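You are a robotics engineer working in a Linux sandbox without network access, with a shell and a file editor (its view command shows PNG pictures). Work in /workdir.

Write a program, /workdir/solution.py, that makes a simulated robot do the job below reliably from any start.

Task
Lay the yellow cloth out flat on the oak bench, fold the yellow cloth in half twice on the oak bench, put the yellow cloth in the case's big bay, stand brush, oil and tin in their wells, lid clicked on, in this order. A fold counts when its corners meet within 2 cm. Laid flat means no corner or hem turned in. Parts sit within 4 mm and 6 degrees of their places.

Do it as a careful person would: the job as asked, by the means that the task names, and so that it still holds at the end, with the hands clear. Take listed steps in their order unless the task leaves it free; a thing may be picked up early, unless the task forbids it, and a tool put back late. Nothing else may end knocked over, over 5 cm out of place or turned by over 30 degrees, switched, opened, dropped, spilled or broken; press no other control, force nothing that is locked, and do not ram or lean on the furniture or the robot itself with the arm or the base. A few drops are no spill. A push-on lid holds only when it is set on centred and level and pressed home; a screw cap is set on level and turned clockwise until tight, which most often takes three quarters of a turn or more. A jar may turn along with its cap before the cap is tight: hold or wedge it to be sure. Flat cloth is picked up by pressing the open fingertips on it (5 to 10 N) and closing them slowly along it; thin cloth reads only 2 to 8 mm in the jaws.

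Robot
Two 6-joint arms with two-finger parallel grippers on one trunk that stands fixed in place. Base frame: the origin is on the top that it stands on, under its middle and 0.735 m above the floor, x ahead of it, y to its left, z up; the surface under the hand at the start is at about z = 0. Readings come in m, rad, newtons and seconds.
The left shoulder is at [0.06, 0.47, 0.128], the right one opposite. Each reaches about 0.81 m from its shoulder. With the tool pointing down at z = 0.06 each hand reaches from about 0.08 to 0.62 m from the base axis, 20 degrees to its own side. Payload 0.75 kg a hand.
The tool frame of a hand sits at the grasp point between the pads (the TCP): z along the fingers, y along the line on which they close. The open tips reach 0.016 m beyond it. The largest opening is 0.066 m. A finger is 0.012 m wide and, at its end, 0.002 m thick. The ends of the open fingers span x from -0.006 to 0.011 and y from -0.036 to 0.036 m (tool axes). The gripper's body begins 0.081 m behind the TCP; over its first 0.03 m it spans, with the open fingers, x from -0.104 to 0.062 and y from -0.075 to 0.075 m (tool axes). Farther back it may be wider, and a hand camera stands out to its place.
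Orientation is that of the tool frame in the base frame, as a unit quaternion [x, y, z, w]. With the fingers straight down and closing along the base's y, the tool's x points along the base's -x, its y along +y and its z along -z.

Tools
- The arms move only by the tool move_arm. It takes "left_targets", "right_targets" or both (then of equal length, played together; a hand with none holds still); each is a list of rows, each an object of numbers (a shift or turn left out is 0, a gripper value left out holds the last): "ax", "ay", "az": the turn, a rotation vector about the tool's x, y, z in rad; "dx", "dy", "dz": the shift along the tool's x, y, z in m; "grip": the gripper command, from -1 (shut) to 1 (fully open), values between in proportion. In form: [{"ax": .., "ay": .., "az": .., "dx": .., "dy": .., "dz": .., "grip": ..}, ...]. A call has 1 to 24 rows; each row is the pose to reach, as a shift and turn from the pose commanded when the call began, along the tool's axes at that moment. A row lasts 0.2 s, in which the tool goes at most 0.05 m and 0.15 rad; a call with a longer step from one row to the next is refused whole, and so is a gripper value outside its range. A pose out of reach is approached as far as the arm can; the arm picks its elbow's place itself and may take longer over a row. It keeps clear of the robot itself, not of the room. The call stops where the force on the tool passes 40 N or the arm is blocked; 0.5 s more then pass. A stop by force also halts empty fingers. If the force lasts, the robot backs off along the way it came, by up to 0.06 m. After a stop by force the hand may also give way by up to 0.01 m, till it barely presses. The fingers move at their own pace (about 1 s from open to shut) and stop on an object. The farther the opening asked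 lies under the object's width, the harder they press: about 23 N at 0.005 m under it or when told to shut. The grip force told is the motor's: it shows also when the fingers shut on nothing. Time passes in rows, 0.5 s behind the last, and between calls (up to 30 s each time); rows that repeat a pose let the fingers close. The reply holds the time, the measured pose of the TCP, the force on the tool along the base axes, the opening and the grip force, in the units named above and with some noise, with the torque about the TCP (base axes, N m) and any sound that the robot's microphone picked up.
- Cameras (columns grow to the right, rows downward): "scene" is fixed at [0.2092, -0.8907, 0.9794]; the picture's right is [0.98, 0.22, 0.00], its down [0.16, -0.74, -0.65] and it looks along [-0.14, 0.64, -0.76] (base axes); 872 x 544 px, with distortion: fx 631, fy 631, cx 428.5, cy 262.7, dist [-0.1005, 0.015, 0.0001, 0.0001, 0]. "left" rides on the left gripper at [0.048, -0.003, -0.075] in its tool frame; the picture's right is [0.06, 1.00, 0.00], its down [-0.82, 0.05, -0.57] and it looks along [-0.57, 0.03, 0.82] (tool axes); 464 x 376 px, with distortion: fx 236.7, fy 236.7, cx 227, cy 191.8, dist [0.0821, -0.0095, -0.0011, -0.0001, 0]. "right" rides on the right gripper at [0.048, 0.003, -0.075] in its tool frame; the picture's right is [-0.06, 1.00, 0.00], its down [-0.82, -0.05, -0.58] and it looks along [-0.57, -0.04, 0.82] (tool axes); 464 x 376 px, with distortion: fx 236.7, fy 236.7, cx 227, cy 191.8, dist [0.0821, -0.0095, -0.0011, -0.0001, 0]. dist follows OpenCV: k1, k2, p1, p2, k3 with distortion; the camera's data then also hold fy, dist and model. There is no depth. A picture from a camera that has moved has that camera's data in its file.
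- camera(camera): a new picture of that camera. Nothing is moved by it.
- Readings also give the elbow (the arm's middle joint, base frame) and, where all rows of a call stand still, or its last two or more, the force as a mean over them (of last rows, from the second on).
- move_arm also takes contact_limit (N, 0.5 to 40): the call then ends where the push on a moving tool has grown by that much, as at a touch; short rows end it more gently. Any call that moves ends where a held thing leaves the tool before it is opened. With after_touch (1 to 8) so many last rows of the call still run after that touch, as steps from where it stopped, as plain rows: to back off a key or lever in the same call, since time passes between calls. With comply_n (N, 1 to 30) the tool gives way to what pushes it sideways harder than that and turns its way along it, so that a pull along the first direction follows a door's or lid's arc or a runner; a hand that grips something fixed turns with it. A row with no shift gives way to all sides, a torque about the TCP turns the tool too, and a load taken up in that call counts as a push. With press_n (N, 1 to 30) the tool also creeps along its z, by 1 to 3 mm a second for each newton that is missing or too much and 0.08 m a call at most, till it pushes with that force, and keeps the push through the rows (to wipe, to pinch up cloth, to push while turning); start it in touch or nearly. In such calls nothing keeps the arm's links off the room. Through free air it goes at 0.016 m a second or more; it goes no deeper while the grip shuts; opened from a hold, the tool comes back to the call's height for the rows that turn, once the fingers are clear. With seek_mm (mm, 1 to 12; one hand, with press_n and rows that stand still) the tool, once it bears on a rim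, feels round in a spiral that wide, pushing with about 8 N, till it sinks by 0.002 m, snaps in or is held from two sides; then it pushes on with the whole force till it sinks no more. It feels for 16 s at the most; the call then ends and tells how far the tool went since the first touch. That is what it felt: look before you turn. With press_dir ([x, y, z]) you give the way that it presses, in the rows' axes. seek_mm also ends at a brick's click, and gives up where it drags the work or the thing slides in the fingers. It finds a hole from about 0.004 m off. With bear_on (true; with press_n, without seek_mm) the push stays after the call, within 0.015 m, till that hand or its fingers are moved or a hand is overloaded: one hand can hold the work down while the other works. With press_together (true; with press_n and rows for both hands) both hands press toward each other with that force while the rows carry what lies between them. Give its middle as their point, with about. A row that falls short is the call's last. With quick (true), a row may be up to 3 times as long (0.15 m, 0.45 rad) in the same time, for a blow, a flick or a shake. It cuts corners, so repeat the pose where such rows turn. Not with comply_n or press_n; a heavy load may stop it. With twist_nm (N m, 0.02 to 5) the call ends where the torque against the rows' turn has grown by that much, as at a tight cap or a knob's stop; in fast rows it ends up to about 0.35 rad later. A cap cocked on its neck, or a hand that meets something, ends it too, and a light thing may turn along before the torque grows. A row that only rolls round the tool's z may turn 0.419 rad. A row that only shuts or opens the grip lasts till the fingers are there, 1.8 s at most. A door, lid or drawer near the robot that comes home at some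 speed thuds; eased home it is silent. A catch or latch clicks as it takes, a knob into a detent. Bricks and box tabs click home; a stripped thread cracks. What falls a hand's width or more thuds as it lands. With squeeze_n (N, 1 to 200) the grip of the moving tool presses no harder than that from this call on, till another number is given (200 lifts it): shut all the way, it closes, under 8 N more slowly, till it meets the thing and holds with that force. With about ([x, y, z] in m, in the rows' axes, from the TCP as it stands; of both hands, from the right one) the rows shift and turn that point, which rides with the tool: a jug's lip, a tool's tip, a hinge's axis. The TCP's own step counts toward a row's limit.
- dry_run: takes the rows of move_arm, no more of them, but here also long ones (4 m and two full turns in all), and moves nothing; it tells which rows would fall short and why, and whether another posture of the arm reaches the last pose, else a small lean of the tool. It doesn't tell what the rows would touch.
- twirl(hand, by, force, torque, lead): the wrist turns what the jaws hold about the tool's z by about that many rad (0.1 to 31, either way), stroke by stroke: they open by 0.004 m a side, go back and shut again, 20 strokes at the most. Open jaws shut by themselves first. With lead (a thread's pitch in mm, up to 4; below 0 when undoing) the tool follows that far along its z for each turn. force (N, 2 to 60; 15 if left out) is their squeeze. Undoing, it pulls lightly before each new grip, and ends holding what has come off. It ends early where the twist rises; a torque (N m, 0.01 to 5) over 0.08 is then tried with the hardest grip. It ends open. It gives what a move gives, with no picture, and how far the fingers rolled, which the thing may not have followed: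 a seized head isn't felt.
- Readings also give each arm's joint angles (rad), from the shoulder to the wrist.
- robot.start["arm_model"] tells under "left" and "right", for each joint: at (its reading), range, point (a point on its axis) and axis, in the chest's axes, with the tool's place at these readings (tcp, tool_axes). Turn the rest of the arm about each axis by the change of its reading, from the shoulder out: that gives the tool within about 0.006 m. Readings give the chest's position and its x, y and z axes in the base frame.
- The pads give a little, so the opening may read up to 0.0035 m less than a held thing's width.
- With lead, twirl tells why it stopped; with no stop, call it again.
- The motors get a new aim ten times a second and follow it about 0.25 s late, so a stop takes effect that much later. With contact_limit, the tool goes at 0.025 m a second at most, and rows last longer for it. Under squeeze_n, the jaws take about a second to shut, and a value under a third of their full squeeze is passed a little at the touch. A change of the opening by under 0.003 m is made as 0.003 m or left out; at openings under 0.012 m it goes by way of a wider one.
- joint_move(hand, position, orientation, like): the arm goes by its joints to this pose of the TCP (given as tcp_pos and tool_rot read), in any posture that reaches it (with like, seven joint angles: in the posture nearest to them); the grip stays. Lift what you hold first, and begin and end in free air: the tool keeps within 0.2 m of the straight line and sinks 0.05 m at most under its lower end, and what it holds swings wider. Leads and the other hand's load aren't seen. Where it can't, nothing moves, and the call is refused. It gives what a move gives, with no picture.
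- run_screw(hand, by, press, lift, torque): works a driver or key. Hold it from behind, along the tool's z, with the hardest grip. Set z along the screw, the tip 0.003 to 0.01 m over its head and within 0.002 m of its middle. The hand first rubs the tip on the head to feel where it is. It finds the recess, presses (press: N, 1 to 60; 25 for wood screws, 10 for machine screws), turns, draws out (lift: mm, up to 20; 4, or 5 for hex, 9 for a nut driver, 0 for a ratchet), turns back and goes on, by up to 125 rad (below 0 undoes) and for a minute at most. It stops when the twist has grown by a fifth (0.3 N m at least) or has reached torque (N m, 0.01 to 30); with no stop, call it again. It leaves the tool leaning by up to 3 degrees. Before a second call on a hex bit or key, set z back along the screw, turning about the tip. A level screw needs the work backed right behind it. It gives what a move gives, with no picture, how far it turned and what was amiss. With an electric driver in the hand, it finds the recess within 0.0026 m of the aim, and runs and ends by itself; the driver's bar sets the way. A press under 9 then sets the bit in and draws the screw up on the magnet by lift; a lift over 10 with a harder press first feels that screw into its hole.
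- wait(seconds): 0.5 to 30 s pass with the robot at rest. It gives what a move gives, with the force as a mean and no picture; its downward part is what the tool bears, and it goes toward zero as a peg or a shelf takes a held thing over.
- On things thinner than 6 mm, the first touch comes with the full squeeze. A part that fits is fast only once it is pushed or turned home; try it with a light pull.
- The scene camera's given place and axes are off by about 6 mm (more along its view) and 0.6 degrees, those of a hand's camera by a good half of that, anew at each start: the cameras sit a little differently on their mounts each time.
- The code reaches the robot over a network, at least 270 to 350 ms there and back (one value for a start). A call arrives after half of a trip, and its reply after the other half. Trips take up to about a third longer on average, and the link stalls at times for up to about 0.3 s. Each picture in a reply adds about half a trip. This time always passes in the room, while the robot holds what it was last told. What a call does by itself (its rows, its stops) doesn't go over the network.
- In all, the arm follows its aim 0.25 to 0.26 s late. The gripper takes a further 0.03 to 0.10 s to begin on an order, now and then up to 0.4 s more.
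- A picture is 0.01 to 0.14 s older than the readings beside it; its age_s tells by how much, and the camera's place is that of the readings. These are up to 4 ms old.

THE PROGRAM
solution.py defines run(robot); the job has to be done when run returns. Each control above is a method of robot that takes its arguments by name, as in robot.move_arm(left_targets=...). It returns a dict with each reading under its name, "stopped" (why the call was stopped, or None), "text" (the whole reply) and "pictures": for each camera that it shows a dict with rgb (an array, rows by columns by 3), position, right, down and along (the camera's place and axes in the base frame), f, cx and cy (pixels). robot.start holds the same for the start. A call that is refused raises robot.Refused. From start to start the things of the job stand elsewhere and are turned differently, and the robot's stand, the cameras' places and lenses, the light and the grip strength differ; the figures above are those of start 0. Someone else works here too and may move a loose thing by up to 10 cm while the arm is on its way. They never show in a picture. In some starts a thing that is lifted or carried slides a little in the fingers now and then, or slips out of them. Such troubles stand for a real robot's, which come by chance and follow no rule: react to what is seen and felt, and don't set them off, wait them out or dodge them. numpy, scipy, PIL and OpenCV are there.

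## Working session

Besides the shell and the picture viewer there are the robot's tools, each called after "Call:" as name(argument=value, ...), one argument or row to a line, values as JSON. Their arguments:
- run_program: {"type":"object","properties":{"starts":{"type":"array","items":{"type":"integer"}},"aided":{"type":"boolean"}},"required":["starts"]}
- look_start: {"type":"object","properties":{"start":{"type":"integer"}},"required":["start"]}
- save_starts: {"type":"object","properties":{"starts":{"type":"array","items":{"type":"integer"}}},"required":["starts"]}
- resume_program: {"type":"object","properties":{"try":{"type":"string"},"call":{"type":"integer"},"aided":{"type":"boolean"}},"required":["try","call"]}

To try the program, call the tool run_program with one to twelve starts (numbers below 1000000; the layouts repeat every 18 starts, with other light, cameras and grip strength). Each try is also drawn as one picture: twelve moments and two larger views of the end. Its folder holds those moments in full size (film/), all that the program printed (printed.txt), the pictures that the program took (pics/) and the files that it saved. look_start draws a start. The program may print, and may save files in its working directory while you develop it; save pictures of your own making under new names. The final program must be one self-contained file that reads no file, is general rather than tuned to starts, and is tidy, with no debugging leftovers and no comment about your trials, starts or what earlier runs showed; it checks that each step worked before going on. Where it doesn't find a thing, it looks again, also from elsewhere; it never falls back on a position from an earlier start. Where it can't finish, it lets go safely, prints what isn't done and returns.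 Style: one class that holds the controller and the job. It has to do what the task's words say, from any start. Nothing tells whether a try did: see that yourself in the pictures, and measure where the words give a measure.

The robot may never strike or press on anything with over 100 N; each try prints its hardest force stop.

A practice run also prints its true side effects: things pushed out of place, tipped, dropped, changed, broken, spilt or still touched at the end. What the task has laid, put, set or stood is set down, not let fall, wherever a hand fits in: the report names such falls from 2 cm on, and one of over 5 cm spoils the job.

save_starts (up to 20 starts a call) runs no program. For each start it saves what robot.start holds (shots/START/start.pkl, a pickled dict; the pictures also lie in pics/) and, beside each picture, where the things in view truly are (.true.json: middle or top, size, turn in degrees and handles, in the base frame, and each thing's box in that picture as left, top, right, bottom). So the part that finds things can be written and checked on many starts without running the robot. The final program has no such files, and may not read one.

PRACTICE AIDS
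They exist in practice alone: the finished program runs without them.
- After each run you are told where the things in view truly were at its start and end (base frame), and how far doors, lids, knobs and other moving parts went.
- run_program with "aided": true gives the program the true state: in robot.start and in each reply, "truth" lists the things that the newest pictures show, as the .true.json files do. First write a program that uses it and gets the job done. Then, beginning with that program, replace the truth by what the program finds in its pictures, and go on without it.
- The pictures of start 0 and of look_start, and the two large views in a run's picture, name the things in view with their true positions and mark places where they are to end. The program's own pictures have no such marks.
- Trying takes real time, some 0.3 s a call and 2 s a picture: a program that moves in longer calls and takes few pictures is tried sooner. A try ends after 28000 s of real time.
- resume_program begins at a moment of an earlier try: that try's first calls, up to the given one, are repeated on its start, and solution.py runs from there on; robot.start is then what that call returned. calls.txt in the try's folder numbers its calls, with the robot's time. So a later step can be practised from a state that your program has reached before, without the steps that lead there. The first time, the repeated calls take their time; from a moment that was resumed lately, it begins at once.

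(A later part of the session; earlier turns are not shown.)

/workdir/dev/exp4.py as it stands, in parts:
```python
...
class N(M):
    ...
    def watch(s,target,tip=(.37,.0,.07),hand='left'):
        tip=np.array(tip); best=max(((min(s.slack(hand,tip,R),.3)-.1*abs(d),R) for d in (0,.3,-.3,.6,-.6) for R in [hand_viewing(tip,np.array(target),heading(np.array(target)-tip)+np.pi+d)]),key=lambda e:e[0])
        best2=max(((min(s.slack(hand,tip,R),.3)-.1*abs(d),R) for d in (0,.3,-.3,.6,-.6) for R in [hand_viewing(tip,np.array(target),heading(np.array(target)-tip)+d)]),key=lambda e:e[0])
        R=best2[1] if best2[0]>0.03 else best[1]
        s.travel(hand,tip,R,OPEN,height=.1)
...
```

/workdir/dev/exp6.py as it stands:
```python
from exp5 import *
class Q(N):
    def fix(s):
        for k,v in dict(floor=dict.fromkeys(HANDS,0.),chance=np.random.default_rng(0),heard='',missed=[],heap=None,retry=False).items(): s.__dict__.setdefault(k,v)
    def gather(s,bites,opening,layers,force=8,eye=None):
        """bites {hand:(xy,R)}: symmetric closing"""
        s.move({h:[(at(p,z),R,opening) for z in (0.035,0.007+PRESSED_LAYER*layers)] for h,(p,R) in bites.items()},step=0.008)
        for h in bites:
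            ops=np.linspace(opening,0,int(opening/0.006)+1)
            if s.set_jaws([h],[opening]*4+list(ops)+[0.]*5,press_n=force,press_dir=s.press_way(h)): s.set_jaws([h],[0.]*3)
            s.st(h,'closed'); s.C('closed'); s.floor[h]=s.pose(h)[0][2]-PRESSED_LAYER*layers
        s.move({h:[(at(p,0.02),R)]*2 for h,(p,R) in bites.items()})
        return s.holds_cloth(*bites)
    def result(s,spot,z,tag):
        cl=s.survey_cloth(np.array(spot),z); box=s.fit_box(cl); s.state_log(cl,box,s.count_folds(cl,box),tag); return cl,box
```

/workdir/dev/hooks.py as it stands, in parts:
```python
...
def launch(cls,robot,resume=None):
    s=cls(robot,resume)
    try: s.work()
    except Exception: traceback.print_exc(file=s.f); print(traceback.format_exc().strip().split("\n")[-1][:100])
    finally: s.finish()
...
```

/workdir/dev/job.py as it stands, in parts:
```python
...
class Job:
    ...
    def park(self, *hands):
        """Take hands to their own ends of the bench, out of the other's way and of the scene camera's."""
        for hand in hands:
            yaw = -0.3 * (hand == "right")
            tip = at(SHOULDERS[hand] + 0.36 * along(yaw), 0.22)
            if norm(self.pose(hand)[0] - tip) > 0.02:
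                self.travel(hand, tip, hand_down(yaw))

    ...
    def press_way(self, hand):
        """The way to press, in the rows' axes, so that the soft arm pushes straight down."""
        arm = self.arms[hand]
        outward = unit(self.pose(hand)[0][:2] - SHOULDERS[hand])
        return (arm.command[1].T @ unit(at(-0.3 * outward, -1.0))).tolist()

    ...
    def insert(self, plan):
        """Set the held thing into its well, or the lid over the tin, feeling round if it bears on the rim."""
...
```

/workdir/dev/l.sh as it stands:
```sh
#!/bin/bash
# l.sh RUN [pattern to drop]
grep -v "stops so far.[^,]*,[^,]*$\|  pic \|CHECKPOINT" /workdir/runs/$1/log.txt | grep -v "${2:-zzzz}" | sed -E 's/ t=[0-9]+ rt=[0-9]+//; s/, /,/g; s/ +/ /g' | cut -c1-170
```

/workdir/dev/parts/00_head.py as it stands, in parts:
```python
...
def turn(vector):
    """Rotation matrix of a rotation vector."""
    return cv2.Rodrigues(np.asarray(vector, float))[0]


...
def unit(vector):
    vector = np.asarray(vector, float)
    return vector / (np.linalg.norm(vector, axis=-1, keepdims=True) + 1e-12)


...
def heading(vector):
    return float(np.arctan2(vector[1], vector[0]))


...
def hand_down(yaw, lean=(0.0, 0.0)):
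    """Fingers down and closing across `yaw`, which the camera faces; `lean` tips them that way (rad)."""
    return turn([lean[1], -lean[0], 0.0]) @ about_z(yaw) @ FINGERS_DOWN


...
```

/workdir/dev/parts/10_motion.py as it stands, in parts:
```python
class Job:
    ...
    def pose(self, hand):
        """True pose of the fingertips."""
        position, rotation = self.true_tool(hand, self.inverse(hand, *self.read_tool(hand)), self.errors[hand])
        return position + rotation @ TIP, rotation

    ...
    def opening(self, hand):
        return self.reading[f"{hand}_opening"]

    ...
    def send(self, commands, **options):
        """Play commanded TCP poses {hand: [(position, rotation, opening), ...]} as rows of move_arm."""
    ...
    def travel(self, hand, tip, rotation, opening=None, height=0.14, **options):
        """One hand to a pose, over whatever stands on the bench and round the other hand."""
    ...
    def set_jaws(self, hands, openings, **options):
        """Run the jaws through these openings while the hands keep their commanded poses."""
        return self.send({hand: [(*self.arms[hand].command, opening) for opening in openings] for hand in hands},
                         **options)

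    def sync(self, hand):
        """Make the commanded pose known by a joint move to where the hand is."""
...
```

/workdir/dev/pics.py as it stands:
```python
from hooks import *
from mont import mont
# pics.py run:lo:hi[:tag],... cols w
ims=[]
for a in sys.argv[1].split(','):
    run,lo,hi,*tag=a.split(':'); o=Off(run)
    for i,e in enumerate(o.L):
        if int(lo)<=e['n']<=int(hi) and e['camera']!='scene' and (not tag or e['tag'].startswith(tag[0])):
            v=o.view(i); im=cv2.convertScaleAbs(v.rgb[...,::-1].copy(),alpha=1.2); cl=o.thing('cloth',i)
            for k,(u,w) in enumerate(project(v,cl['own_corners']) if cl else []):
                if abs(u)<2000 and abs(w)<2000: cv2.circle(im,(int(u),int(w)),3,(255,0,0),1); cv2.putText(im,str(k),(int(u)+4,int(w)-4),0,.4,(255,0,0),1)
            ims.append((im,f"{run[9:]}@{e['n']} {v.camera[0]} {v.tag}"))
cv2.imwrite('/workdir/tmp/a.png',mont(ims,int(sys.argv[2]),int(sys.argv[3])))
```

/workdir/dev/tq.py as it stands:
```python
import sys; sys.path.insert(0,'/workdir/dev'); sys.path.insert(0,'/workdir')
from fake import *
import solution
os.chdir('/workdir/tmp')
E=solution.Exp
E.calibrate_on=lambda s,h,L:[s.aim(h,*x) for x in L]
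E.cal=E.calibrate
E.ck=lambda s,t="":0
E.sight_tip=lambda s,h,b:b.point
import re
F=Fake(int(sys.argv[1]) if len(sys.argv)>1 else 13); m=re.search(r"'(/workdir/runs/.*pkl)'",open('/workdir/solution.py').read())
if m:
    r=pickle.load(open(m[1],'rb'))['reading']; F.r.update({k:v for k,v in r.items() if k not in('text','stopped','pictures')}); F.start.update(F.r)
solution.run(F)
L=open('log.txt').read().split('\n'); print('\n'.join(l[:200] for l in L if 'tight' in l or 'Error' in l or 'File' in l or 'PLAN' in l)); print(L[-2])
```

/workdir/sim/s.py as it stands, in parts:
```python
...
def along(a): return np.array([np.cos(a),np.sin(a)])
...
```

```bash
cd /workdir/dev; ./l.sh 053_start13; python3 pics.py 053_start13:0:999 4 400
```

```text
[120] CLOTH start [[350,-64,1],[354,-50,6],[319,250,8],[330,246,1]] 0.5 0.017
[120] [[168,238],[215,-72],[354,-57],[324,265]] [-0.094 0.9956]
[125] closed left [0.2749 0.0936 0.0038] off [-0.3 -1.1 -5.5] F [2.1,-1.1,11.1] open 0.0017 32.3
[125] CLOTH closed [[351,-69,1],[355,-39,4],[323,228,9],[332,224,1]] 0.46 0.02
[128] CLOTH z0.06 [[351,-69,1],[362,-18,4],[342,210,8],[333,227,1]] 0.44 0.067
[130] CLOTH z0.11 [[351,-69,1],[364,29,2],[365,123,1],[333,227,1]] 0.38 0.119
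[132] CLOTH z0.16 [[350,-70,1],[334,28,15],[349,49,22],[320,221,1]] 0.27 0.172
[134] CLOTH lay [[351,-59,1],[341,68,3],[339,78,3],[315,221,1]] 0.27 0.104
[136] CLOTH lay [[362,13,1],[337,118,2],[332,121,1],[318,245,1]] 0.25 0.047
[138] CLOTH rel [[360,14,1],[336,123,1],[331,125,1],[318,250,1]] 0.27 0.047
[142] CLOTH survey [[360,14,1],[336,123,1],[331,125,1],[318,250,1]] 0.27 0.047
[142] GAPS survey [(0,1,111),(0,2,114),(1,2,5)]
[142] STATE seen None made 2 area 0.0236 open 0.27 ([184,98,300,167],29,[25,1,22,19],[2.8,3.1,1.9,2.1])
[142] END
```

View /workdir/tmp/a.png

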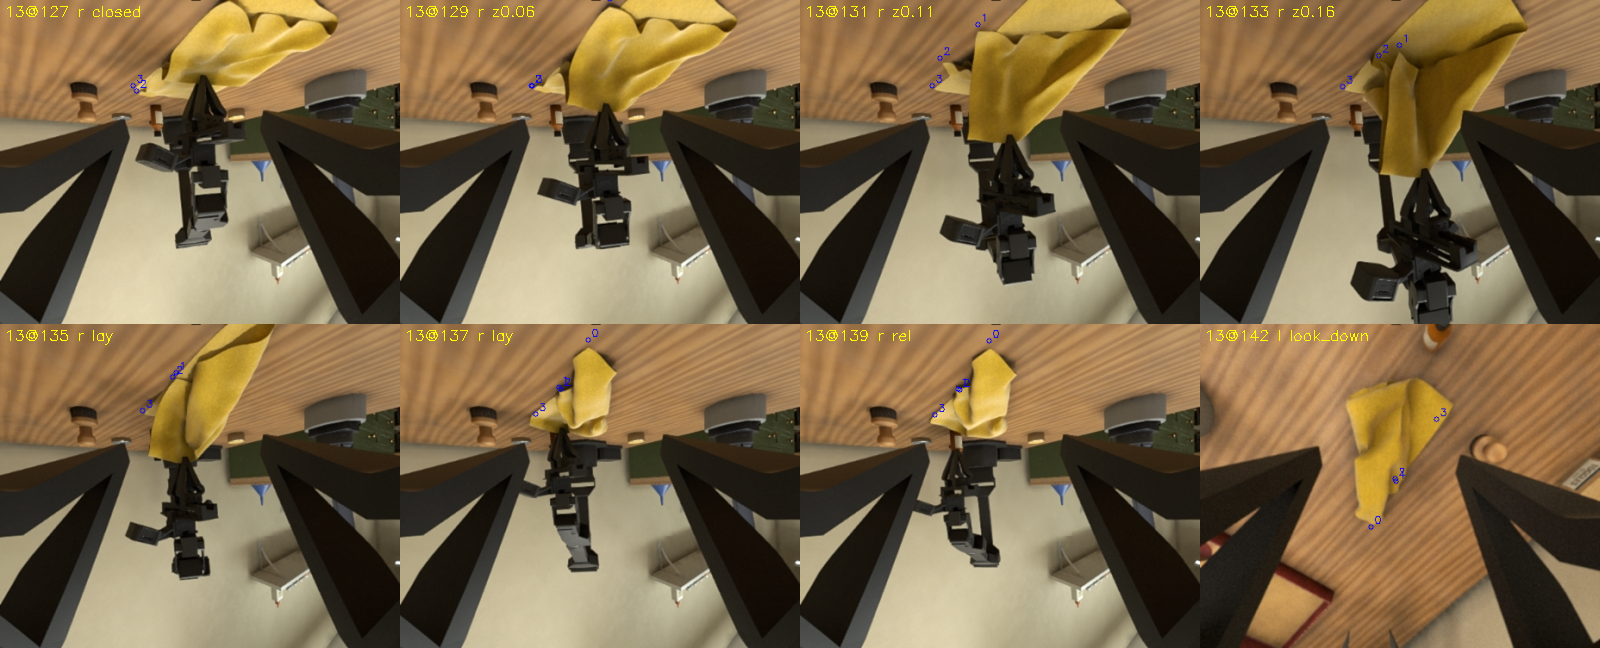

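```bash
cd /workdir/dev; cat > ../solution.py <<'EOF'
import sys; sys.path.insert(0,'/workdir/dev')
from exp6 import *
class Exp(Q):
    def work(s):
        s.fix(); cl,box=s.old('040_start13',120); s.C('start')
        mid=box.corners.mean(0); sides=np.roll(box.corners,-1,0)-box.corners; e=unit(sides[box.sides.argmax()]); e*=np.sign(e[1])
        h='left'; yaw=heading(e)-np.pi/2; R=hand_down(yaw)
        s.park('right'); s.watch(at(mid+.03*e+[.05,0],.02),tip=(.47,-.04,.10),hand='right')
        def L(tag):
            T=s.T(); s.say('LEN',tag,'lower',mm((T[3]-T[0])[:2]@e),'upper',mm((T[2]-T[1])[:2]@e),mm(T[:,:2]@e),s.opening(h))
        for off,w,F in ((.055,.062,18),(.055,.05,18),(.055,.062,10),(.06,.062,28),(-.055,.062,18)):
            p=mid+off*along(yaw); s.say('TRIAL',off,w,F)
            s.travel(h,at(p,.04),R,w,height=.04); L('before')
            s.gather({h:(p,R)},w,2,F); L('closed')
            s.go(h,(at(p,.045),R),step=.015); L('up'); s.pic('right','up')
            s.go(h,(at(p,.008),R),step=.012)
            s.set_jaws([h],[0.]*3+list(np.linspace(0,OPEN,10))+[OPEN]*3,press_n=F/2,press_dir=s.press_way(h)); s.go(h,(at(p,.04),R)); L('undone'); s.pic('right','undone')
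def run(robot): launch(Exp,robot,'/workdir/runs/040_start13/ck_120.pkl')
EOF
python3 tq.py 13
```

```text
[172 t=351 rt=1] END
```

Call:
resume_program(
  try="040_start13",
  call=120,
  aided=true,
)

```text
start 13: the program ran to its end; ended at 391 s after 53 calls; force stops 0; side effects: none; picture: runs/054_start13/film.png
truly, at the start (base frame, m): yellow cloth middle [0.238, 0.033, 0.016], its own corners [[0.206, 0.069, 0.001], [0.161, -0.026, 0.001], [0.299, -0.038, 0.001], [0.265, 0.174, 0.002]], 30% lying open; oak bench top [0.225, 0.035, 0.0], turned -90.0 degrees; small wax tin middle [-0.005, 0.255, 0.013], turned 74.0 degrees; small oil bottle middle [0.24, 0.317, 0.04], turned -78.0 degrees; round polish brush middle [0.412, 0.261, 0.032], turned -137.0 degrees; small wax tin lid middle [0.277, 0.457, 0.006], turned 69.0 degrees; small carton of corners middle [0.59, -0.481, 0.025], turned -86.0 degrees; small carton of zip pulls middle [0.59, -0.403, 0.029], turned -90.0 degrees; small carton of sliders middle [0.59, -0.325, 0.033], turned -93.0 degrees; care case middle [0.24, -0.29, 0.016], turned -90.0 degrees; small carton of toggles middle [0.59, 0.331, 0.025], turned -85.0 degrees; small carton of clasps middle [0.59, 0.409, 0.029], turned -93.0 degrees
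truly, at the end (base frame, m): yellow cloth middle [0.25, 0.137, 0.007], its own corners [[0.375, 0.074, 0.001], [0.332, 0.118, 0.004], [0.312, 0.225, 0.003], [0.311, 0.279, 0.001]], 42% lying open; oak bench top [0.225, 0.035, 0.0], turned -90.0 degrees; case's big bay top [0.287, -0.29, 0.005], turned -90.0 degrees; small wax tin middle [-0.005, 0.255, 0.013], turned 74.0 degrees; small oil bottle middle [0.24, 0.317, 0.04], turned -78.0 degrees; round polish brush middle [0.412, 0.261, 0.032], turned -137.0 degrees; small wax tin lid middle [0.277, 0.457, 0.006], turned 69.0 degrees; small carton of sliders middle [0.59, -0.325, 0.033], turned -93.0 degrees; care case middle [0.24, -0.29, 0.016], turned -90.0 degrees; small carton of zip pulls middle [0.59, -0.403, 0.029], turned -90.0 degrees; small carton of toggles middle [0.59, 0.331, 0.025], turned -85.0 degrees
```

```bash
cd /workdir/dev; ./l.sh 054_start13 CLOTH; python3 pics.py 054_start13:0:999 4 330
```

```text
[122] TRIAL 0.055 0.062 18
[123] LEN before lower 311 upper 302 [-97,-83,219,214] 0.0616
[125] closed left [0.3201 0.0931 0.0041] off [ 0.1 -5.8 -5.2] F [2.9,-7.0,21.7] open 0.0062 12.4
[126] LEN closed lower 257 upper 231 [-73,-52,179,184] 0.0034
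[127] LEN up lower 249 upper 221 [-59,-37,184,190] 0.0034
[131] LEN undone lower 303 upper 271 [-77,-59,212,226] 0.0659
[132] TRIAL 0.055 0.05 18
[133] LEN before lower 303 upper 271 [-77,-59,212,226] 0.05
[135] closed left [0.3215 0.0993 0.0041] off [ 1.5 0.4 -5.2] F [1.3,-1.7,21.3] open 0.0034 8.7
[136] LEN closed lower 291 upper 226 [-78,-31,195,213] 0.0024
[137] LEN up lower 292 upper 217 [-78,-21,196,214] 0.0022
[141] LEN undone lower 302 upper 261 [-56,-31,231,246] 0.0659
[142] TRIAL 0.055 0.062 10
[143] LEN before lower 302 upper 261 [-56,-31,231,246] 0.062
[145] closed left [0.3198 0.1003 0.004 ] off [-0.2 1.4 -5.3] F [2.4,-2.3,11.7] open 0.0018 33.3
[146] LEN closed lower 291 upper 223 [-72,-21,202,220] 0.0018
[147] LEN up lower 291 upper 213 [-72,-15,198,220] 0.0018
[151] LEN undone lower 298 upper 240 [-53,-16,224,246] 0.0657
[152] TRIAL 0.06 0.062 28
[153] LEN before lower 298 upper 240 [-53,-16,224,246] 0.0617
[155] ! ['stopped in row 14 (left hand): the held thing left the tool; the commanded pose is now the measured one']
[156] closed left [0.3309 0.0977 0.005 ] off [ 5.9 -1.7 -4.3] F [-3.1,3.3,0.0] open 0.0032 32.9
[157] LEN closed lower 261 upper 197 [-36,5,203,225] 0.0031
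[158] LEN up lower 218 upper 148 [0,46,194,218] 0.0031
[162] LEN undone lower 232 upper 175 [17,53,228,249] 0.0659
[163] TRIAL -0.055 0.062 18
[164] LEN before lower 225 upper 107 [18,82,188,243] 0.062
[166] closed left [0.2109 0.0852 0.005 ] off [ 0.4 -3.3 -4.3] F [-2.9,4.6,19.0] open 0.0088 33.2
[167] LEN closed lower 210 upper 96 [23,82,178,233] 0.0025
[168] LEN up lower 182 upper 78 [50,100,178,232] 0.0025
[172] LEN undone lower 210 upper 108 [38,86,195,249] 0.0659
[173] END
```

View /workdir/tmp/a.png

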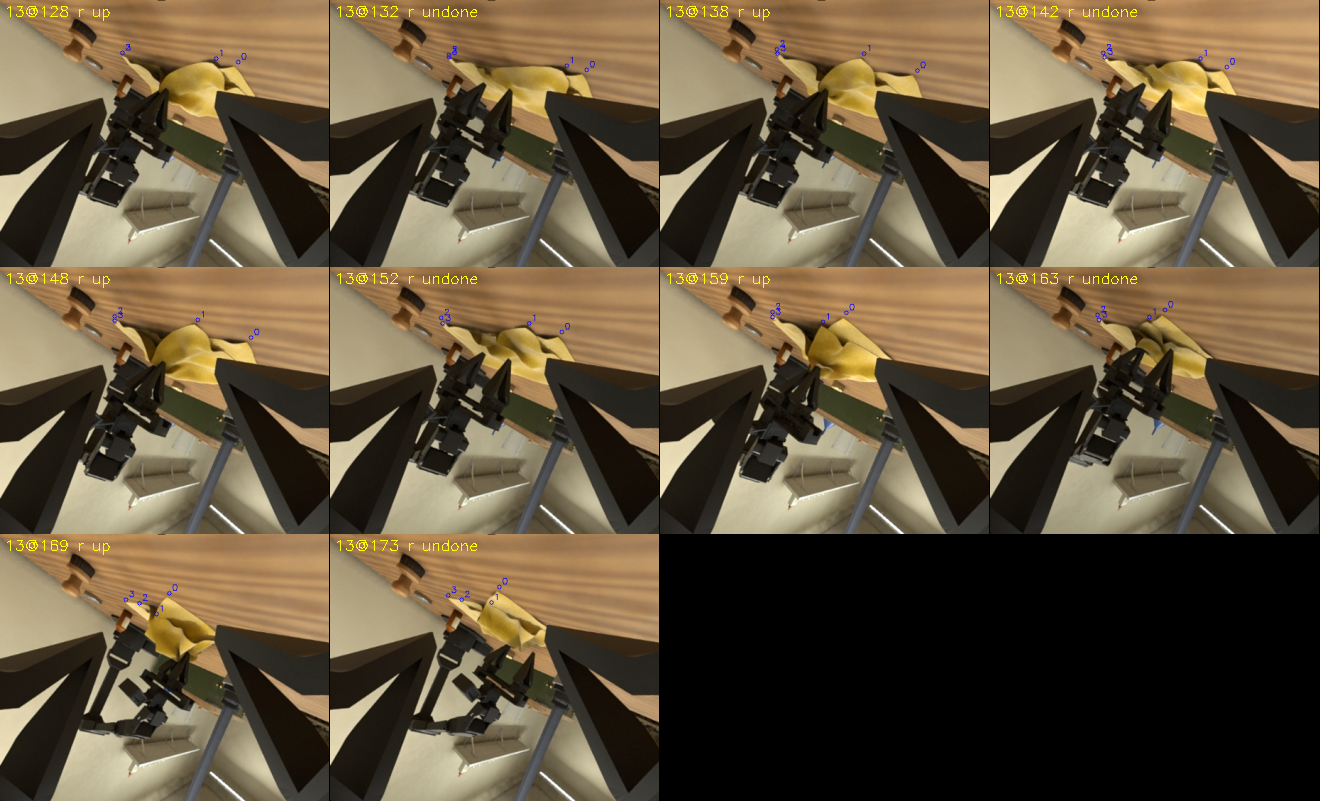

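```bash
cd /workdir/dev
cp ../runs/053_start13/solution.py ../solution.py; sed -i 's/at(p,.05),R,.05,height/at(p,.05),R,.064,height/; s/s.gather({h:(p,R)},.05,2)/s.gather({h:(p,R)},.064,2,22)/' ../solution.py; python3 tq.py 13
```

```text
[154 t=305 rt=5] END
```

Call:
resume_program(
  try="040_start13",
  call=120,
  aided=true,
)

```text
start 13: the program ran to its end; ended at 316 s after 25 calls; force stops 0; side effects: none; picture: runs/055_start13/film.png
truly, at the start (base frame, m): yellow cloth middle [0.238, 0.033, 0.016], its own corners [[0.206, 0.069, 0.001], [0.161, -0.026, 0.001], [0.299, -0.038, 0.001], [0.265, 0.174, 0.002]], 30% lying open; oak bench top [0.225, 0.035, 0.0], turned -90.0 degrees; small wax tin middle [-0.005, 0.255, 0.013], turned 74.0 degrees; small oil bottle middle [0.24, 0.317, 0.04], turned -78.0 degrees; round polish brush middle [0.412, 0.261, 0.032], turned -137.0 degrees; small wax tin lid middle [0.277, 0.457, 0.006], turned 69.0 degrees; small carton of corners middle [0.59, -0.481, 0.025], turned -86.0 degrees; small carton of zip pulls middle [0.59, -0.403, 0.029], turned -90.0 degrees; small carton of sliders middle [0.59, -0.325, 0.033], turned -93.0 degrees; care case middle [0.24, -0.29, 0.016], turned -90.0 degrees; small carton of toggles middle [0.59, 0.331, 0.025], turned -85.0 degrees; small carton of clasps middle [0.59, 0.409, 0.029], turned -93.0 degrees
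truly, at the end (base frame, m): yellow cloth middle [0.272, 0.06, 0.002], its own corners [[0.353, -0.092, 0.001], [0.357, -0.078, 0.006], [0.325, 0.218, 0.008], [0.335, 0.213, 0.001]], 50% lying open; oak bench top [0.225, 0.035, 0.0], turned -90.0 degrees; case's big bay top [0.287, -0.29, 0.005], turned -90.0 degrees; small wax tin middle [-0.005, 0.255, 0.013], turned 74.0 degrees; small oil bottle middle [0.24, 0.318, 0.04], turned -78.0 degrees; round polish brush middle [0.412, 0.261, 0.032], turned -137.0 degrees; small wax tin lid middle [0.277, 0.457, 0.006], turned 69.0 degrees; small carton of strap ends middle [0.59, 0.487, 0.033], turned -91.0 degrees; small carton of clasps middle [0.59, 0.409, 0.029], turned -93.0 degrees; small carton of key rings middle [0.59, 0.565, 0.025], turned -86.0 degrees; small carton of toggles middle [0.59, 0.331, 0.025], turned -85.0 degrees; care case middle [0.24, -0.29, 0.016], turned -90.0 degrees
```

```bash
cd /workdir/dev; ./l.sh 055_start13; sed -i 's/ims.append((im,f"{run\[9:\]}/im=np.ascontiguousarray(im[::-1,::-1]) if len(sys.argv)>4 else im; &/' pics.py; python3 pics.py 055_start13:0:999 4 400 flip
```

```text
[120] CLOTH start [[350,-64,1],[354,-50,6],[319,250,8],[330,246,1]] 0.5 0.017
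[120] [[168,238],[215,-72],[354,-57],[324,265]] [-0.094 0.9956]
[125] closed left [0.2761 0.0937 0.0037] off [ 0.9 -0.9 -5.6] F [2.2,0.5,26.8] open 0.0015 3.9
[125] CLOTH closed [[353,-92,1],[357,-78,6],[326,217,8],[336,212,1]] 0.5 0.017
[128] ! ['stopped in row 4 (left hand): the held thing left the tool; the commanded pose is now the measured one']
[128] CLOTH z0.06 [[353,-92,1],[357,-78,6],[325,218,8],[335,213,1]] 0.5 0.017
[130] CLOTH z0.11 [[353,-92,1],[357,-78,6],[325,218,8],[335,213,1]] 0.5 0.017
[132] CLOTH z0.16 [[353,-92,1],[357,-78,6],[325,218,8],[335,213,1]] 0.5 0.017
[134] CLOTH lay [[353,-92,1],[357,-78,6],[325,218,8],[335,213,1]] 0.5 0.017
[136] CLOTH lay [[353,-92,1],[357,-78,6],[325,218,8],[335,213,1]] 0.5 0.017
[138] CLOTH rel [[353,-92,1],[357,-78,6],[325,218,8],[335,213,1]] 0.5 0.017
[145] CLOTH survey [[353,-92,1],[357,-78,6],[325,218,8],[335,213,1]] 0.5 0.017
[145] GAPS survey [(0,1,15),(2,3,13)]
[145] STATE seen 1 made 2 area 0.0476 open 0.5 ([313,143,322,158],5,[7,1,10,11],[2.0,1.8,2.3,2.7])
[145] END
```

View /workdir/tmp/a.png

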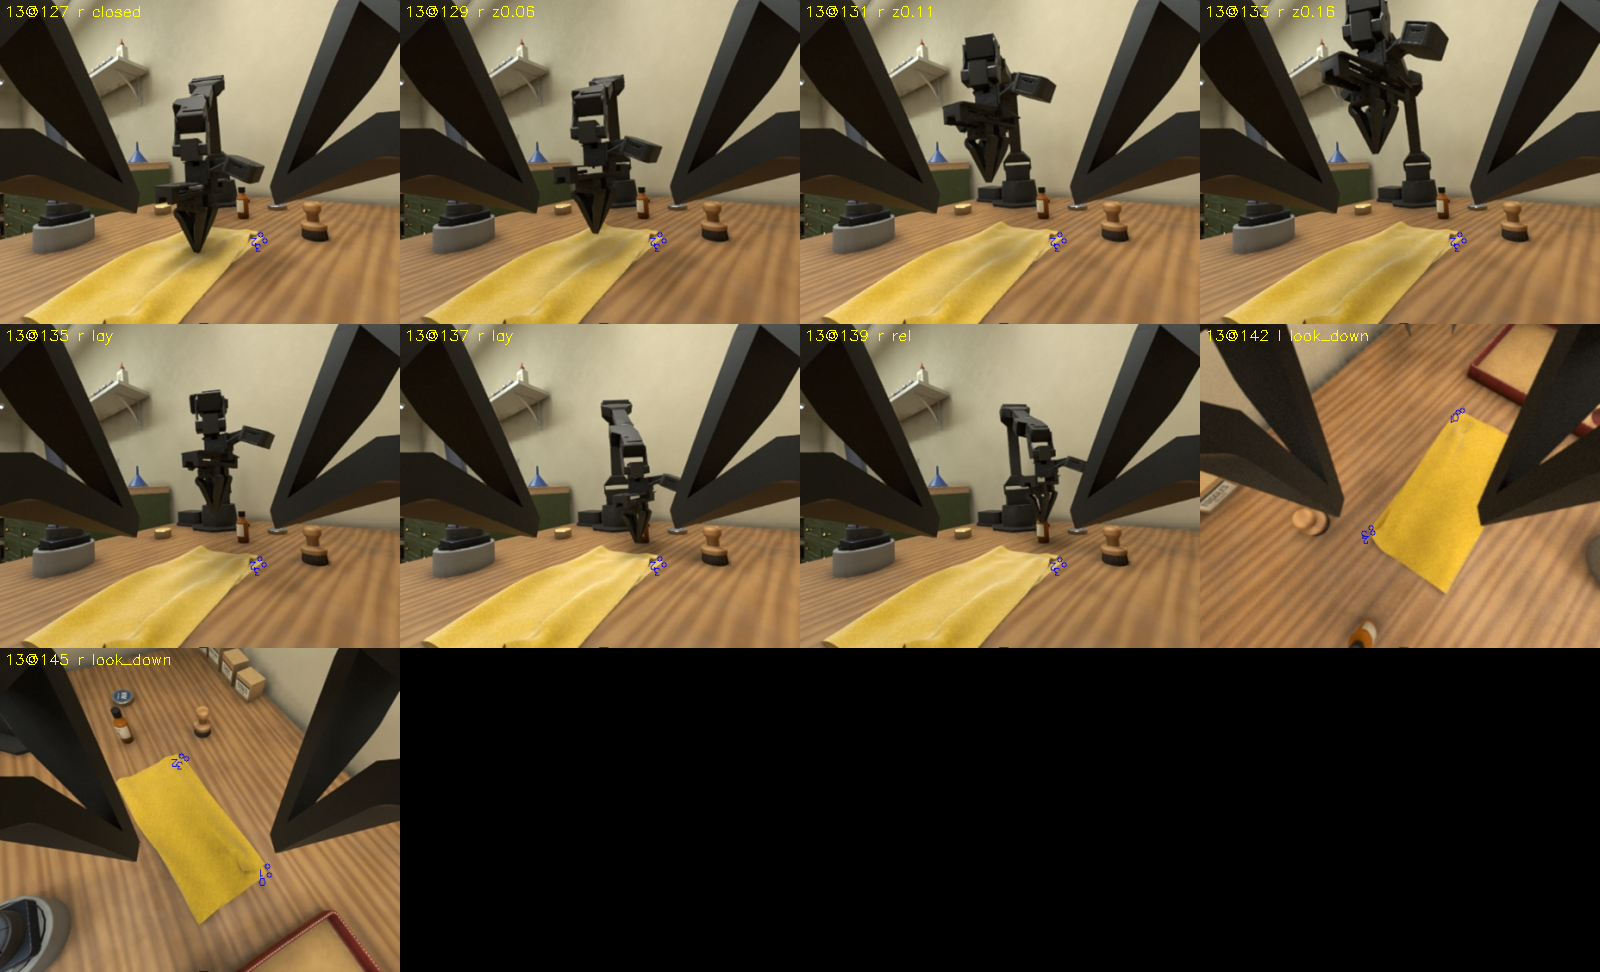

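```bash
cd /workdir/dev; cat > ../solution.py <<'EOF'
import sys; sys.path.insert(0,'/workdir/dev')
from exp6 import *
class Exp(Q):
    def work(s):
        s.fix(); cl,box=s.old('040_start13',120); s.C('start')
        mid=box.corners.mean(0); sides=np.roll(box.corners,-1,0)-box.corners; e=unit(sides[box.sides.argmax()]); e*=np.sign(e[1])
        h='left'; yaw=heading(e)-np.pi/2; R=hand_down(yaw); p=mid+.01*along(yaw)
        s.park('right'); s.watch(at(mid+.03*e,.04),tip=(.44,-.08,.13),hand='right')
        s.travel(h,at(p,.05),R,.064,height=.09)
        def show(tag):
            t,r=s.pose(h); s.say('ROLL',tag,'tip',(t*1e3).round(1),'rise of +y finger mrad %.1f'%(r[2,1]*1e3),'x %.1f'%(r[2,0]*1e3),'F',s.reading[h+'_force'],'T',s.reading[h+'_wrist_torque']); return t[2]
        s.go(h,*[(at(p,z),R,.064) for z in (.035,.009)],step=.008); show('free')
        def press(F,d,n=5):
            pos,ax=s.arms[h].command; T=turn(d*at(along(yaw),0)); piv=pos+ax@TIP
            s.send({h:[(piv+T@(pos-piv),T@ax,.064)]*n},press_n=F,press_dir=s.press_way(h),bear_on=True)
        for F in (8,18): press(F,0,6); show(f'F{F}')
        Z=[]; c=0
        for r in (-.02,-.01,0,.01,.02,.03,.04,.05,.06):
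            press(18,r-c,4); c=r; Z.append((show(r),r))
        r=min(Z)[1]; press(18,r-c); show('best'); s.C('pressed')
        s.set_jaws([h],list(np.linspace(.064,0,11))+[0.]*5,press_n=18,press_dir=s.press_way(h)); show('closed'); s.st(h); s.C('closed')
        s.go(h,*[(at(p,.02),R)]*2); s.st(h)
        for u,z in ((0,.06),(-.01,.11),(-.04,.16)):
            s.go(h,(at(p+u*e,z),R),step=.015); s.C(f'z{z}'); s.pic('right',f'z{z}')
        for part in (((-.01,.125),(.03,.105),(.07,.09)),((.12,.05),(.15,.02),(.16,.014))):
            s.go(h,*[(at(p+u*e,z),R) for u,z in part],step=.012); s.C('lay'); s.pic('right','lay')
        s.go(h,*[(at(p+u*e,z),R,.016) for u,z in ((.16,.014),(.16,.014),(.175,.018),(.195,.025),(.2,.06))],step=.008); s.C('rel'); s.pic('right','rel')
        s.result(p+.1*e,.007,2)
def run(robot): launch(Exp,robot,'/workdir/runs/040_start13/ck_120.pkl')
EOF
python3 tq.py 13
```

```text
[165 t=324 rt=5] END
```

Call:
resume_program(
  try="040_start13",
  call=120,
  aided=true,
)

```text
start 13: the program ran to its end; ended at 325 s after 33 calls; force stops 0; side effects: none; picture: runs/056_start13/film.png
truly, at the start (base frame, m): yellow cloth middle [0.238, 0.033, 0.016], its own corners [[0.206, 0.069, 0.001], [0.161, -0.026, 0.001], [0.299, -0.038, 0.001], [0.265, 0.174, 0.002]], 30% lying open; oak bench top [0.225, 0.035, 0.0], turned -90.0 degrees; small wax tin middle [-0.005, 0.255, 0.013], turned 74.0 degrees; small oil bottle middle [0.24, 0.317, 0.04], turned -78.0 degrees; round polish brush middle [0.412, 0.261, 0.032], turned -137.0 degrees; small wax tin lid middle [0.277, 0.457, 0.006], turned 69.0 degrees; small carton of corners middle [0.59, -0.481, 0.025], turned -86.0 degrees; small carton of zip pulls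 middle [0.59, -0.403, 0.029], turned -90.0 degrees; small carton of sliders middle [0.59, -0.325, 0.033], turned -93.0 degrees; care case middle [0.24, -0.29, 0.016], turned -90.0 degrees; small carton of toggles middle [0.59, 0.331, 0.025], turned -85.0 degrees; small carton of clasps middle [0.59, 0.409, 0.029], turned -93.0 degrees
truly, at the end (base frame, m): yellow cloth middle [0.262, 0.192, 0.005], its own corners [[0.336, 0.116, 0.015], [0.349, 0.142, 0.004], [0.342, 0.131, 0.001], [0.31, 0.121, 0.014]], 27% lying open; oak bench top [0.225, 0.035, 0.0], turned -90.0 degrees; case's big bay top [0.287, -0.29, 0.005], turned -90.0 degrees; small wax tin middle [-0.005, 0.255, 0.013], turned 74.0 degrees; small oil bottle middle [0.24, 0.318, 0.04], turned -78.0 degrees; round polish brush middle [0.412, 0.261, 0.032], turned -137.0 degrees; small wax tin lid middle [0.277, 0.457, 0.006], turned 69.0 degrees; small carton of sliders middle [0.59, -0.325, 0.033], turned -93.0 degrees; care case middle [0.24, -0.29, 0.016], turned -90.0 degrees; small carton of zip pulls middle [0.59, -0.403, 0.029], turned -90.0 degrees; small carton of toggles middle [0.59, 0.331, 0.025], turned -85.0 degrees
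```

```bash
cd /workdir/dev; ./l.sh 056_start13; python3 pics.py 056_start13:0:999 4 400 flip
```

```text
[120] CLOTH start [[350,-64,1],[354,-50,6],[319,250,8],[330,246,1]] 0.5 0.017
[124] ROLL free tip [274.5 93. 8.3] rise of +y finger mrad -6.2 x -4.9 F [1.5,-2.2,3.8] T [0.2,0.13,-0.05]
[125] ROLL F8 tip [273.9 94.5 3.9] rise of +y finger mrad -8.4 x -8.5 F [0.2,2.3,9.7] T [0.08,-0.05,-0.01]
[126] ROLL F18 tip [274. 94.2 4.1] rise of +y finger mrad -18.6 x -12.3 F [-0.1,2.1,21.4] T [0.85,0.24,0.01]
[127] ROLL -0.02 tip [273.9 94.3 4.8] rise of +y finger mrad -36.5 x -13.9 F [1.4,-1.6,22.8] T [1.07,0.33,0.02]
[128] ROLL -0.01 tip [273.8 94.6 4.8] rise of +y finger mrad -34.4 x -11.9 F [-1.9,3.8,18.3] T [0.67,0.13,-0.03]
[129] ROLL 0 tip [273.7 94.7 4.7] rise of +y finger mrad -30.5 x -12.0 F [-2.0,4.5,20.4] T [0.64,0.15,-0.01]
[130] ROLL 0.01 tip [273.9 94.7 4.3] rise of +y finger mrad -20.6 x -14.2 F [-4.5,7.7,19.7] T [0.48,0.08,0.03]
[131] ROLL 0.02 tip [274.3 94.5 4.1] rise of +y finger mrad -14.7 x -16.4 F [-2.2,5.2,22.7] T [0.61,0.17,0.03]
[132] ROLL 0.03 tip [274.2 94.7 4. ] rise of +y finger mrad -8.7 x -16.6 F [-4.7,7.5,20.7] T [0.46,0.12,-0.01]
[133] ROLL 0.04 tip [274.4 94.4 3.8] rise of +y finger mrad -0.8 x -16.8 F [-5.5,10.9,21.3] T [-0.51,0.09,-0.07]
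[134] ROLL 0.05 tip [274. 94.2 3.9] rise of +y finger mrad 3.2 x -14.9 F [-5.9,11.8,22.5] T [-0.76,0.07,-0.1]
[135] ROLL 0.06 tip [274.4 93.9 4. ] rise of +y finger mrad 7.1 x -23.0 F [-6.2,12.6,23.1] T [-0.9,0.05,-0.11]
[136] ROLL best tip [275.3 92.1 3.8] rise of +y finger mrad -0.8 x -20.9 F [-2.3,4.4,17.8] T [-0.55,-0.09,-0.01]
[136] CLOTH pressed [[350,-65,1],[355,-52,6],[320,248,8],[330,244,1]] 0.5 0.017
[137] ROLL closed tip [274.7 90.8 3.8] rise of +y finger mrad -7.0 x -18.8 F [-0.8,1.0,18.4] T [-0.12,0.12,0.02]
[137] left [0.2747 0.0908 0.0038] off [-0.5 -3.8 -5.2] F [-0.8,1.0,18.4] open 0.0022 33.2
[137] CLOTH closed [[350,-47,1],[361,-22,4],[326,224,8],[332,225,1]] 0.44 0.037
[138] left [0.2733 0.097 0.0041] off [ -1.9 2.4 -15.9] F [5.4,-9.7,0.6] open 0.0022 32.9
[139] CLOTH z0.06 [[345,-27,1],[357,0,4],[331,221,3],[336,220,1]] 0.41 0.064
[141] CLOTH z0.11 [[346,17,1],[359,47,2],[344,156,2],[347,153,1]] 0.25 0.119
[143] CLOTH z0.16 [[338,50,11],[348,31,37],[348,63,22],[336,52,13]] 0.08 0.173
[145] CLOTH lay [[331,58,9],[347,77,15],[344,107,5],[315,80,5]] 0.17 0.107
[147] CLOTH lay [[336,116,15],[349,137,7],[342,132,1],[309,121,13]] 0.25 0.038
[149] CLOTH rel [[336,116,15],[349,142,4],[342,131,1],[310,121,14]] 0.27 0.024
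[153] CLOTH survey [[336,116,15],[349,142,4],[342,131,1],[310,121,14]] 0.27 0.024
[153] GAPS survey [(0,1,31),(0,2,21),(0,3,26),(1,2,13),(1,3,45),(2,3,35)]
[153] STATE seen 2 made 2 area 0.0256 open 0.27 ([160,164,165,157],12,[4,13,13,2],[1.9,2.0,2.1,2.0])
[153] END
```

View /workdir/tmp/a.png

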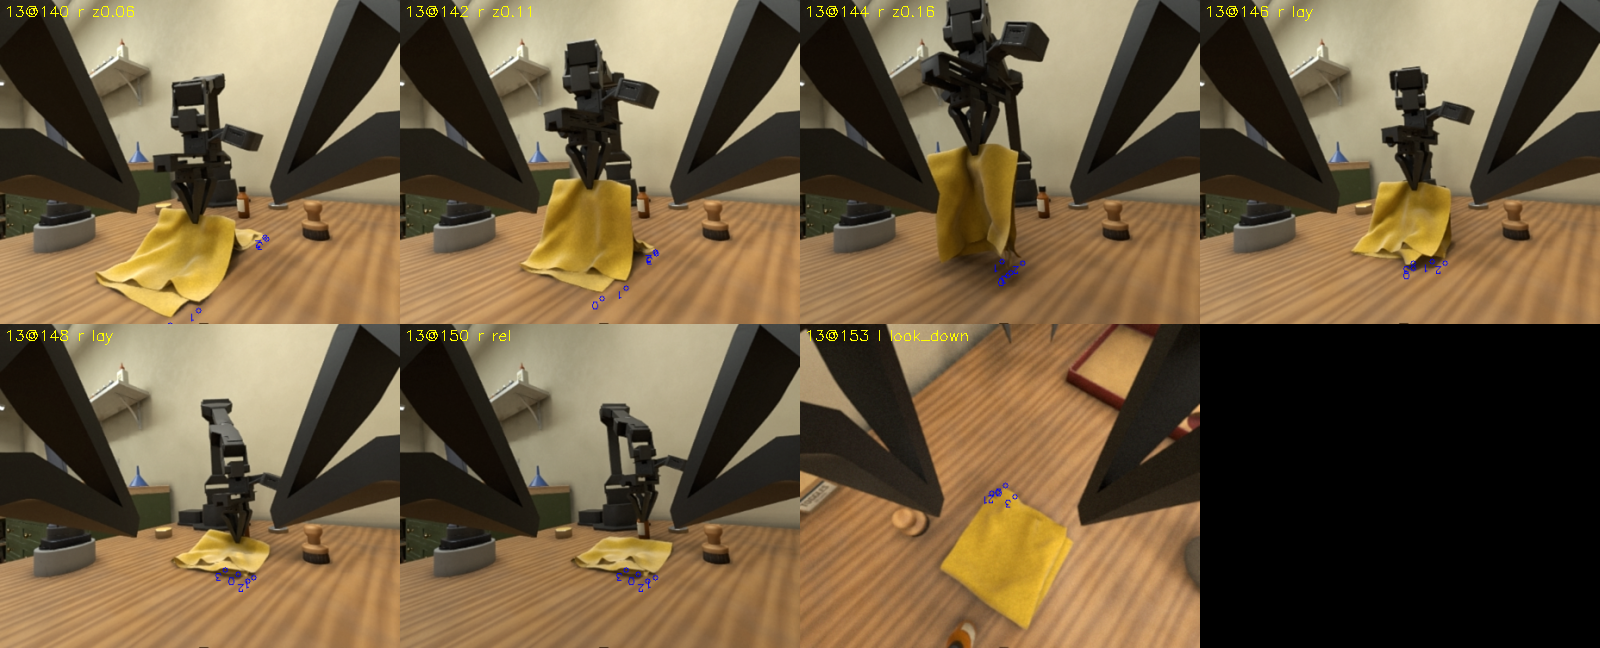

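```bash
cd /workdir/dev
cat > ../solution.py <<'EOF'
import sys; sys.path.insert(0,'/workdir/dev')
from exp6 import *
class Exp(Q):
    def work(s):
        s.fix(); cl,box=s.old('040_start13',120); s.C('start')
        mid=box.corners.mean(0); sides=np.roll(box.corners,-1,0)-box.corners; e=unit(sides[box.sides.argmax()]); e*=np.sign(e[1])
        h='left'; yaw=heading(e)-np.pi/2; R=hand_down(yaw); p=mid+.025*along(yaw)
        s.park('right'); s.watch(at(mid+.03*e,.04),tip=(.44,-.08,.13),hand='right')
        s.travel(h,at(p,.05),R,.064,height=.09)
        def show(tag):
            t,r=s.pose(h); T=s.T(); s.say('ROLL',tag,(t*1e3).round(1),'rise %.1f'%(r[2,1]*1e3),'F',s.reading[h+'_force'],'T',s.reading[h+'_wrist_torque'][0],s.opening(h),mm(T[:,:2]@e))
        s.go(h,*[(at(p,z),R,.064) for z in (.035,.009)],step=.008); show('free')
        O=dict(press_n=20,bear_on=True)
        s.set_jaws([h],[.064]*7,press_dir=s.press_way(h),**O); show('pressed')
        for k in range(2): s.set_jaws([h],[.064]*6,press_dir=s.press_way(h),comply_n=1,**O); show('comply')
        W=np.linspace(.064,0,17)
        for k in range(4): s.set_jaws([h],list(W[4*k+1:4*k+5])+[W[4*k+4]]*(2 if k<3 else 5),press_dir=s.press_way(h),comply_n=1,**O); show('closing')
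        s.sync(h) if 0 else 0
        s.go(h,*[(at(p,.025),R)]*3); s.st(h)
        for u,z in ((0,.06),(-.02,.11),(-.07,.16)):
            s.go(h,(at(p+u*e,z),R),step=.015); s.C(f'z{z}'); s.pic('right',f'z{z}')
        for part in (((-.05,.15),(.01,.13)),((.06,.11),(.1,.08)),((.13,.045),(.15,.014))):
            s.go(h,*[(at(p+u*e,z),R) for u,z in part],step=.012); s.C('lay'); s.pic('right','lay')
        s.go(h,*[(at(p+u*e,z),R,.016) for u,z in ((.15,.014),(.15,.014),(.165,.018),(.185,.025),(.19,.06))],step=.008); s.C('rel'); s.pic('right','rel')
        s.result(p+.1*e,.007,2)
def run(robot): launch(Exp,robot,'/workdir/runs/040_start13/ck_120.pkl')
EOF
python3 tq.py 13
```

```text
[161 t=317 rt=5] END
```

Call:
resume_program(
  try="040_start13",
  call=120,
  aided=true,
)

```text
start 13: the program ran to its end; ended at 318 s after 29 calls; force stops 0; side effects: none; picture: runs/057_start13/film.png
truly, at the start (base frame, m): yellow cloth middle [0.238, 0.033, 0.016], its own corners [[0.206, 0.069, 0.001], [0.161, -0.026, 0.001], [0.299, -0.038, 0.001], [0.265, 0.174, 0.002]], 30% lying open; oak bench top [0.225, 0.035, 0.0], turned -90.0 degrees; small wax tin middle [-0.005, 0.255, 0.013], turned 74.0 degrees; small oil bottle middle [0.24, 0.317, 0.04], turned -78.0 degrees; round polish brush middle [0.412, 0.261, 0.032], turned -137.0 degrees; small wax tin lid middle [0.277, 0.457, 0.006], turned 69.0 degrees; small carton of corners middle [0.59, -0.481, 0.025], turned -86.0 degrees; small carton of zip pulls middle [0.59, -0.403, 0.029], turned -90.0 degrees; small carton of sliders middle [0.59, -0.325, 0.033], turned -93.0 degrees; care case middle [0.24, -0.29, 0.016], turned -90.0 degrees; small carton of toggles middle [0.59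, 0.331, 0.025], turned -85.0 degrees; small carton of clasps middle [0.59, 0.409, 0.029], turned -93.0 degrees
truly, at the end (base frame, m): yellow cloth middle [0.269, 0.18, 0.004], its own corners [[0.348, 0.111, 0.003], [0.352, 0.131, 0.007], [0.353, 0.126, 0.001], [0.35, 0.116, 0.004]], 27% lying open; oak bench top [0.225, 0.035, 0.0], turned -90.0 degrees; case's big bay top [0.287, -0.29, 0.005], turned -90.0 degrees; small wax tin middle [-0.005, 0.255, 0.013], turned 74.0 degrees; small oil bottle middle [0.24, 0.317, 0.04], turned -78.0 degrees; round polish brush middle [0.412, 0.261, 0.032], turned -137.0 degrees; small wax tin lid middle [0.277, 0.457, 0.006], turned 69.0 degrees; small carton of sliders middle [0.59, -0.325, 0.033], turned -93.0 degrees; care case middle [0.24, -0.29, 0.016], turned -90.0 degrees; small carton of zip pulls middle [0.59, -0.403, 0.029], turned -90.0 degrees; small carton of toggles middle [0.59, 0.331, 0.025], turned -85.0 degrees
```

```bash
cd /workdir/dev; ./l.sh 057_start13; python3 pics.py 057_start13:0:999 4 330 flip
```

```text
[120] CLOTH start [[350,-64,1],[354,-50,6],[319,250,8],[330,246,1]] 0.5 0.017
[124] ROLL free [289.5 95.2 8.2] rise -3.0 F [1.9,-2.0,3.8] T 0.19 0.0633 [-97,-84,219,214]
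[125] ROLL pressed [289.1 95.6 4.3] rise -23.5 F [-1.7,1.0,23.1] T 0.9 0.0631 [-97,-83,219,214]
[126] ROLL comply [288.9 96.3 4.1] rise -20.0 F [6.2,-9.1,24.3] T 0.93 0.0622 [-97,-83,219,214]
[127] ROLL comply [286.8 99.6 3.9] rise -8.1 F [6.8,-11.4,22.9] T 0.52 0.0619 [-95,-81,220,214]
[128] ROLL closing [283.9 106.4 3.6] rise -4.2 F [4.3,-6.2,22.8] T -0.28 0.0483 [-78,-64,219,213]
[129] ROLL closing [280. 115.3 3.6] rise -2.6 F [6.7,-11.7,22.5] T 0.09 0.0307 [-57,-43,220,213]
[130] ! ['stopped in row 5 (left hand): the held thing left the tool; the commanded pose is now the measured one']
[130] ROLL closing [276.3 122.1 4.2] rise -0.5 F [-2.5,3.8,-0.2] T -0.21 0.0139 [-46,-32,221,214]
[131] ROLL closing [277.9 118.4 4. ] rise -61.2 F [6.1,-10.6,21.2] T 0.2 0.0024 [-47,-30,217,217]
[132] left [0.2844 0.1051 0.0117] off [ -5.8 9. -13.3] F [-5.9,7.8,-0.7] open 0.0022 33.1
[133] CLOTH z0.06 [[348,-23,1],[353,-5,4],[337,213,3],[339,216,1]] 0.39 0.07
[135] CLOTH z0.11 [[352,14,1],[357,35,1],[351,133,2],[353,135,1]] 0.24 0.122
[137] CLOTH z0.16 [[348,14,15],[356,0,37],[359,32,27],[349,13,16]] 0.08 0.173
[139] CLOTH lay [[347,74,1],[350,86,8],[352,97,1],[349,80,2]] 0.1 0.142
[141] CLOTH lay [[348,100,3],[351,117,8],[354,115,1],[350,104,3]] 0.18 0.093
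[143] CLOTH lay [[348,111,3],[352,127,8],[353,126,1],[350,116,3]] 0.25 0.038
[145] CLOTH rel [[348,111,3],[352,131,7],[353,126,1],[350,116,4]] 0.27 0.025
[149] CLOTH survey [[348,111,3],[352,131,7],[353,126,1],[350,116,4]] 0.27 0.025
[149] GAPS survey [(0,1,20),(0,2,15),(0,3,5),(1,2,7),(1,3,15),(2,3,10)]
[149] STATE seen 2 made 2 area 0.025 open 0.27 ([157,157,164,158],4,[3,8,10,3],[1.9,2.1,2.2,2.0])
[149] END
```

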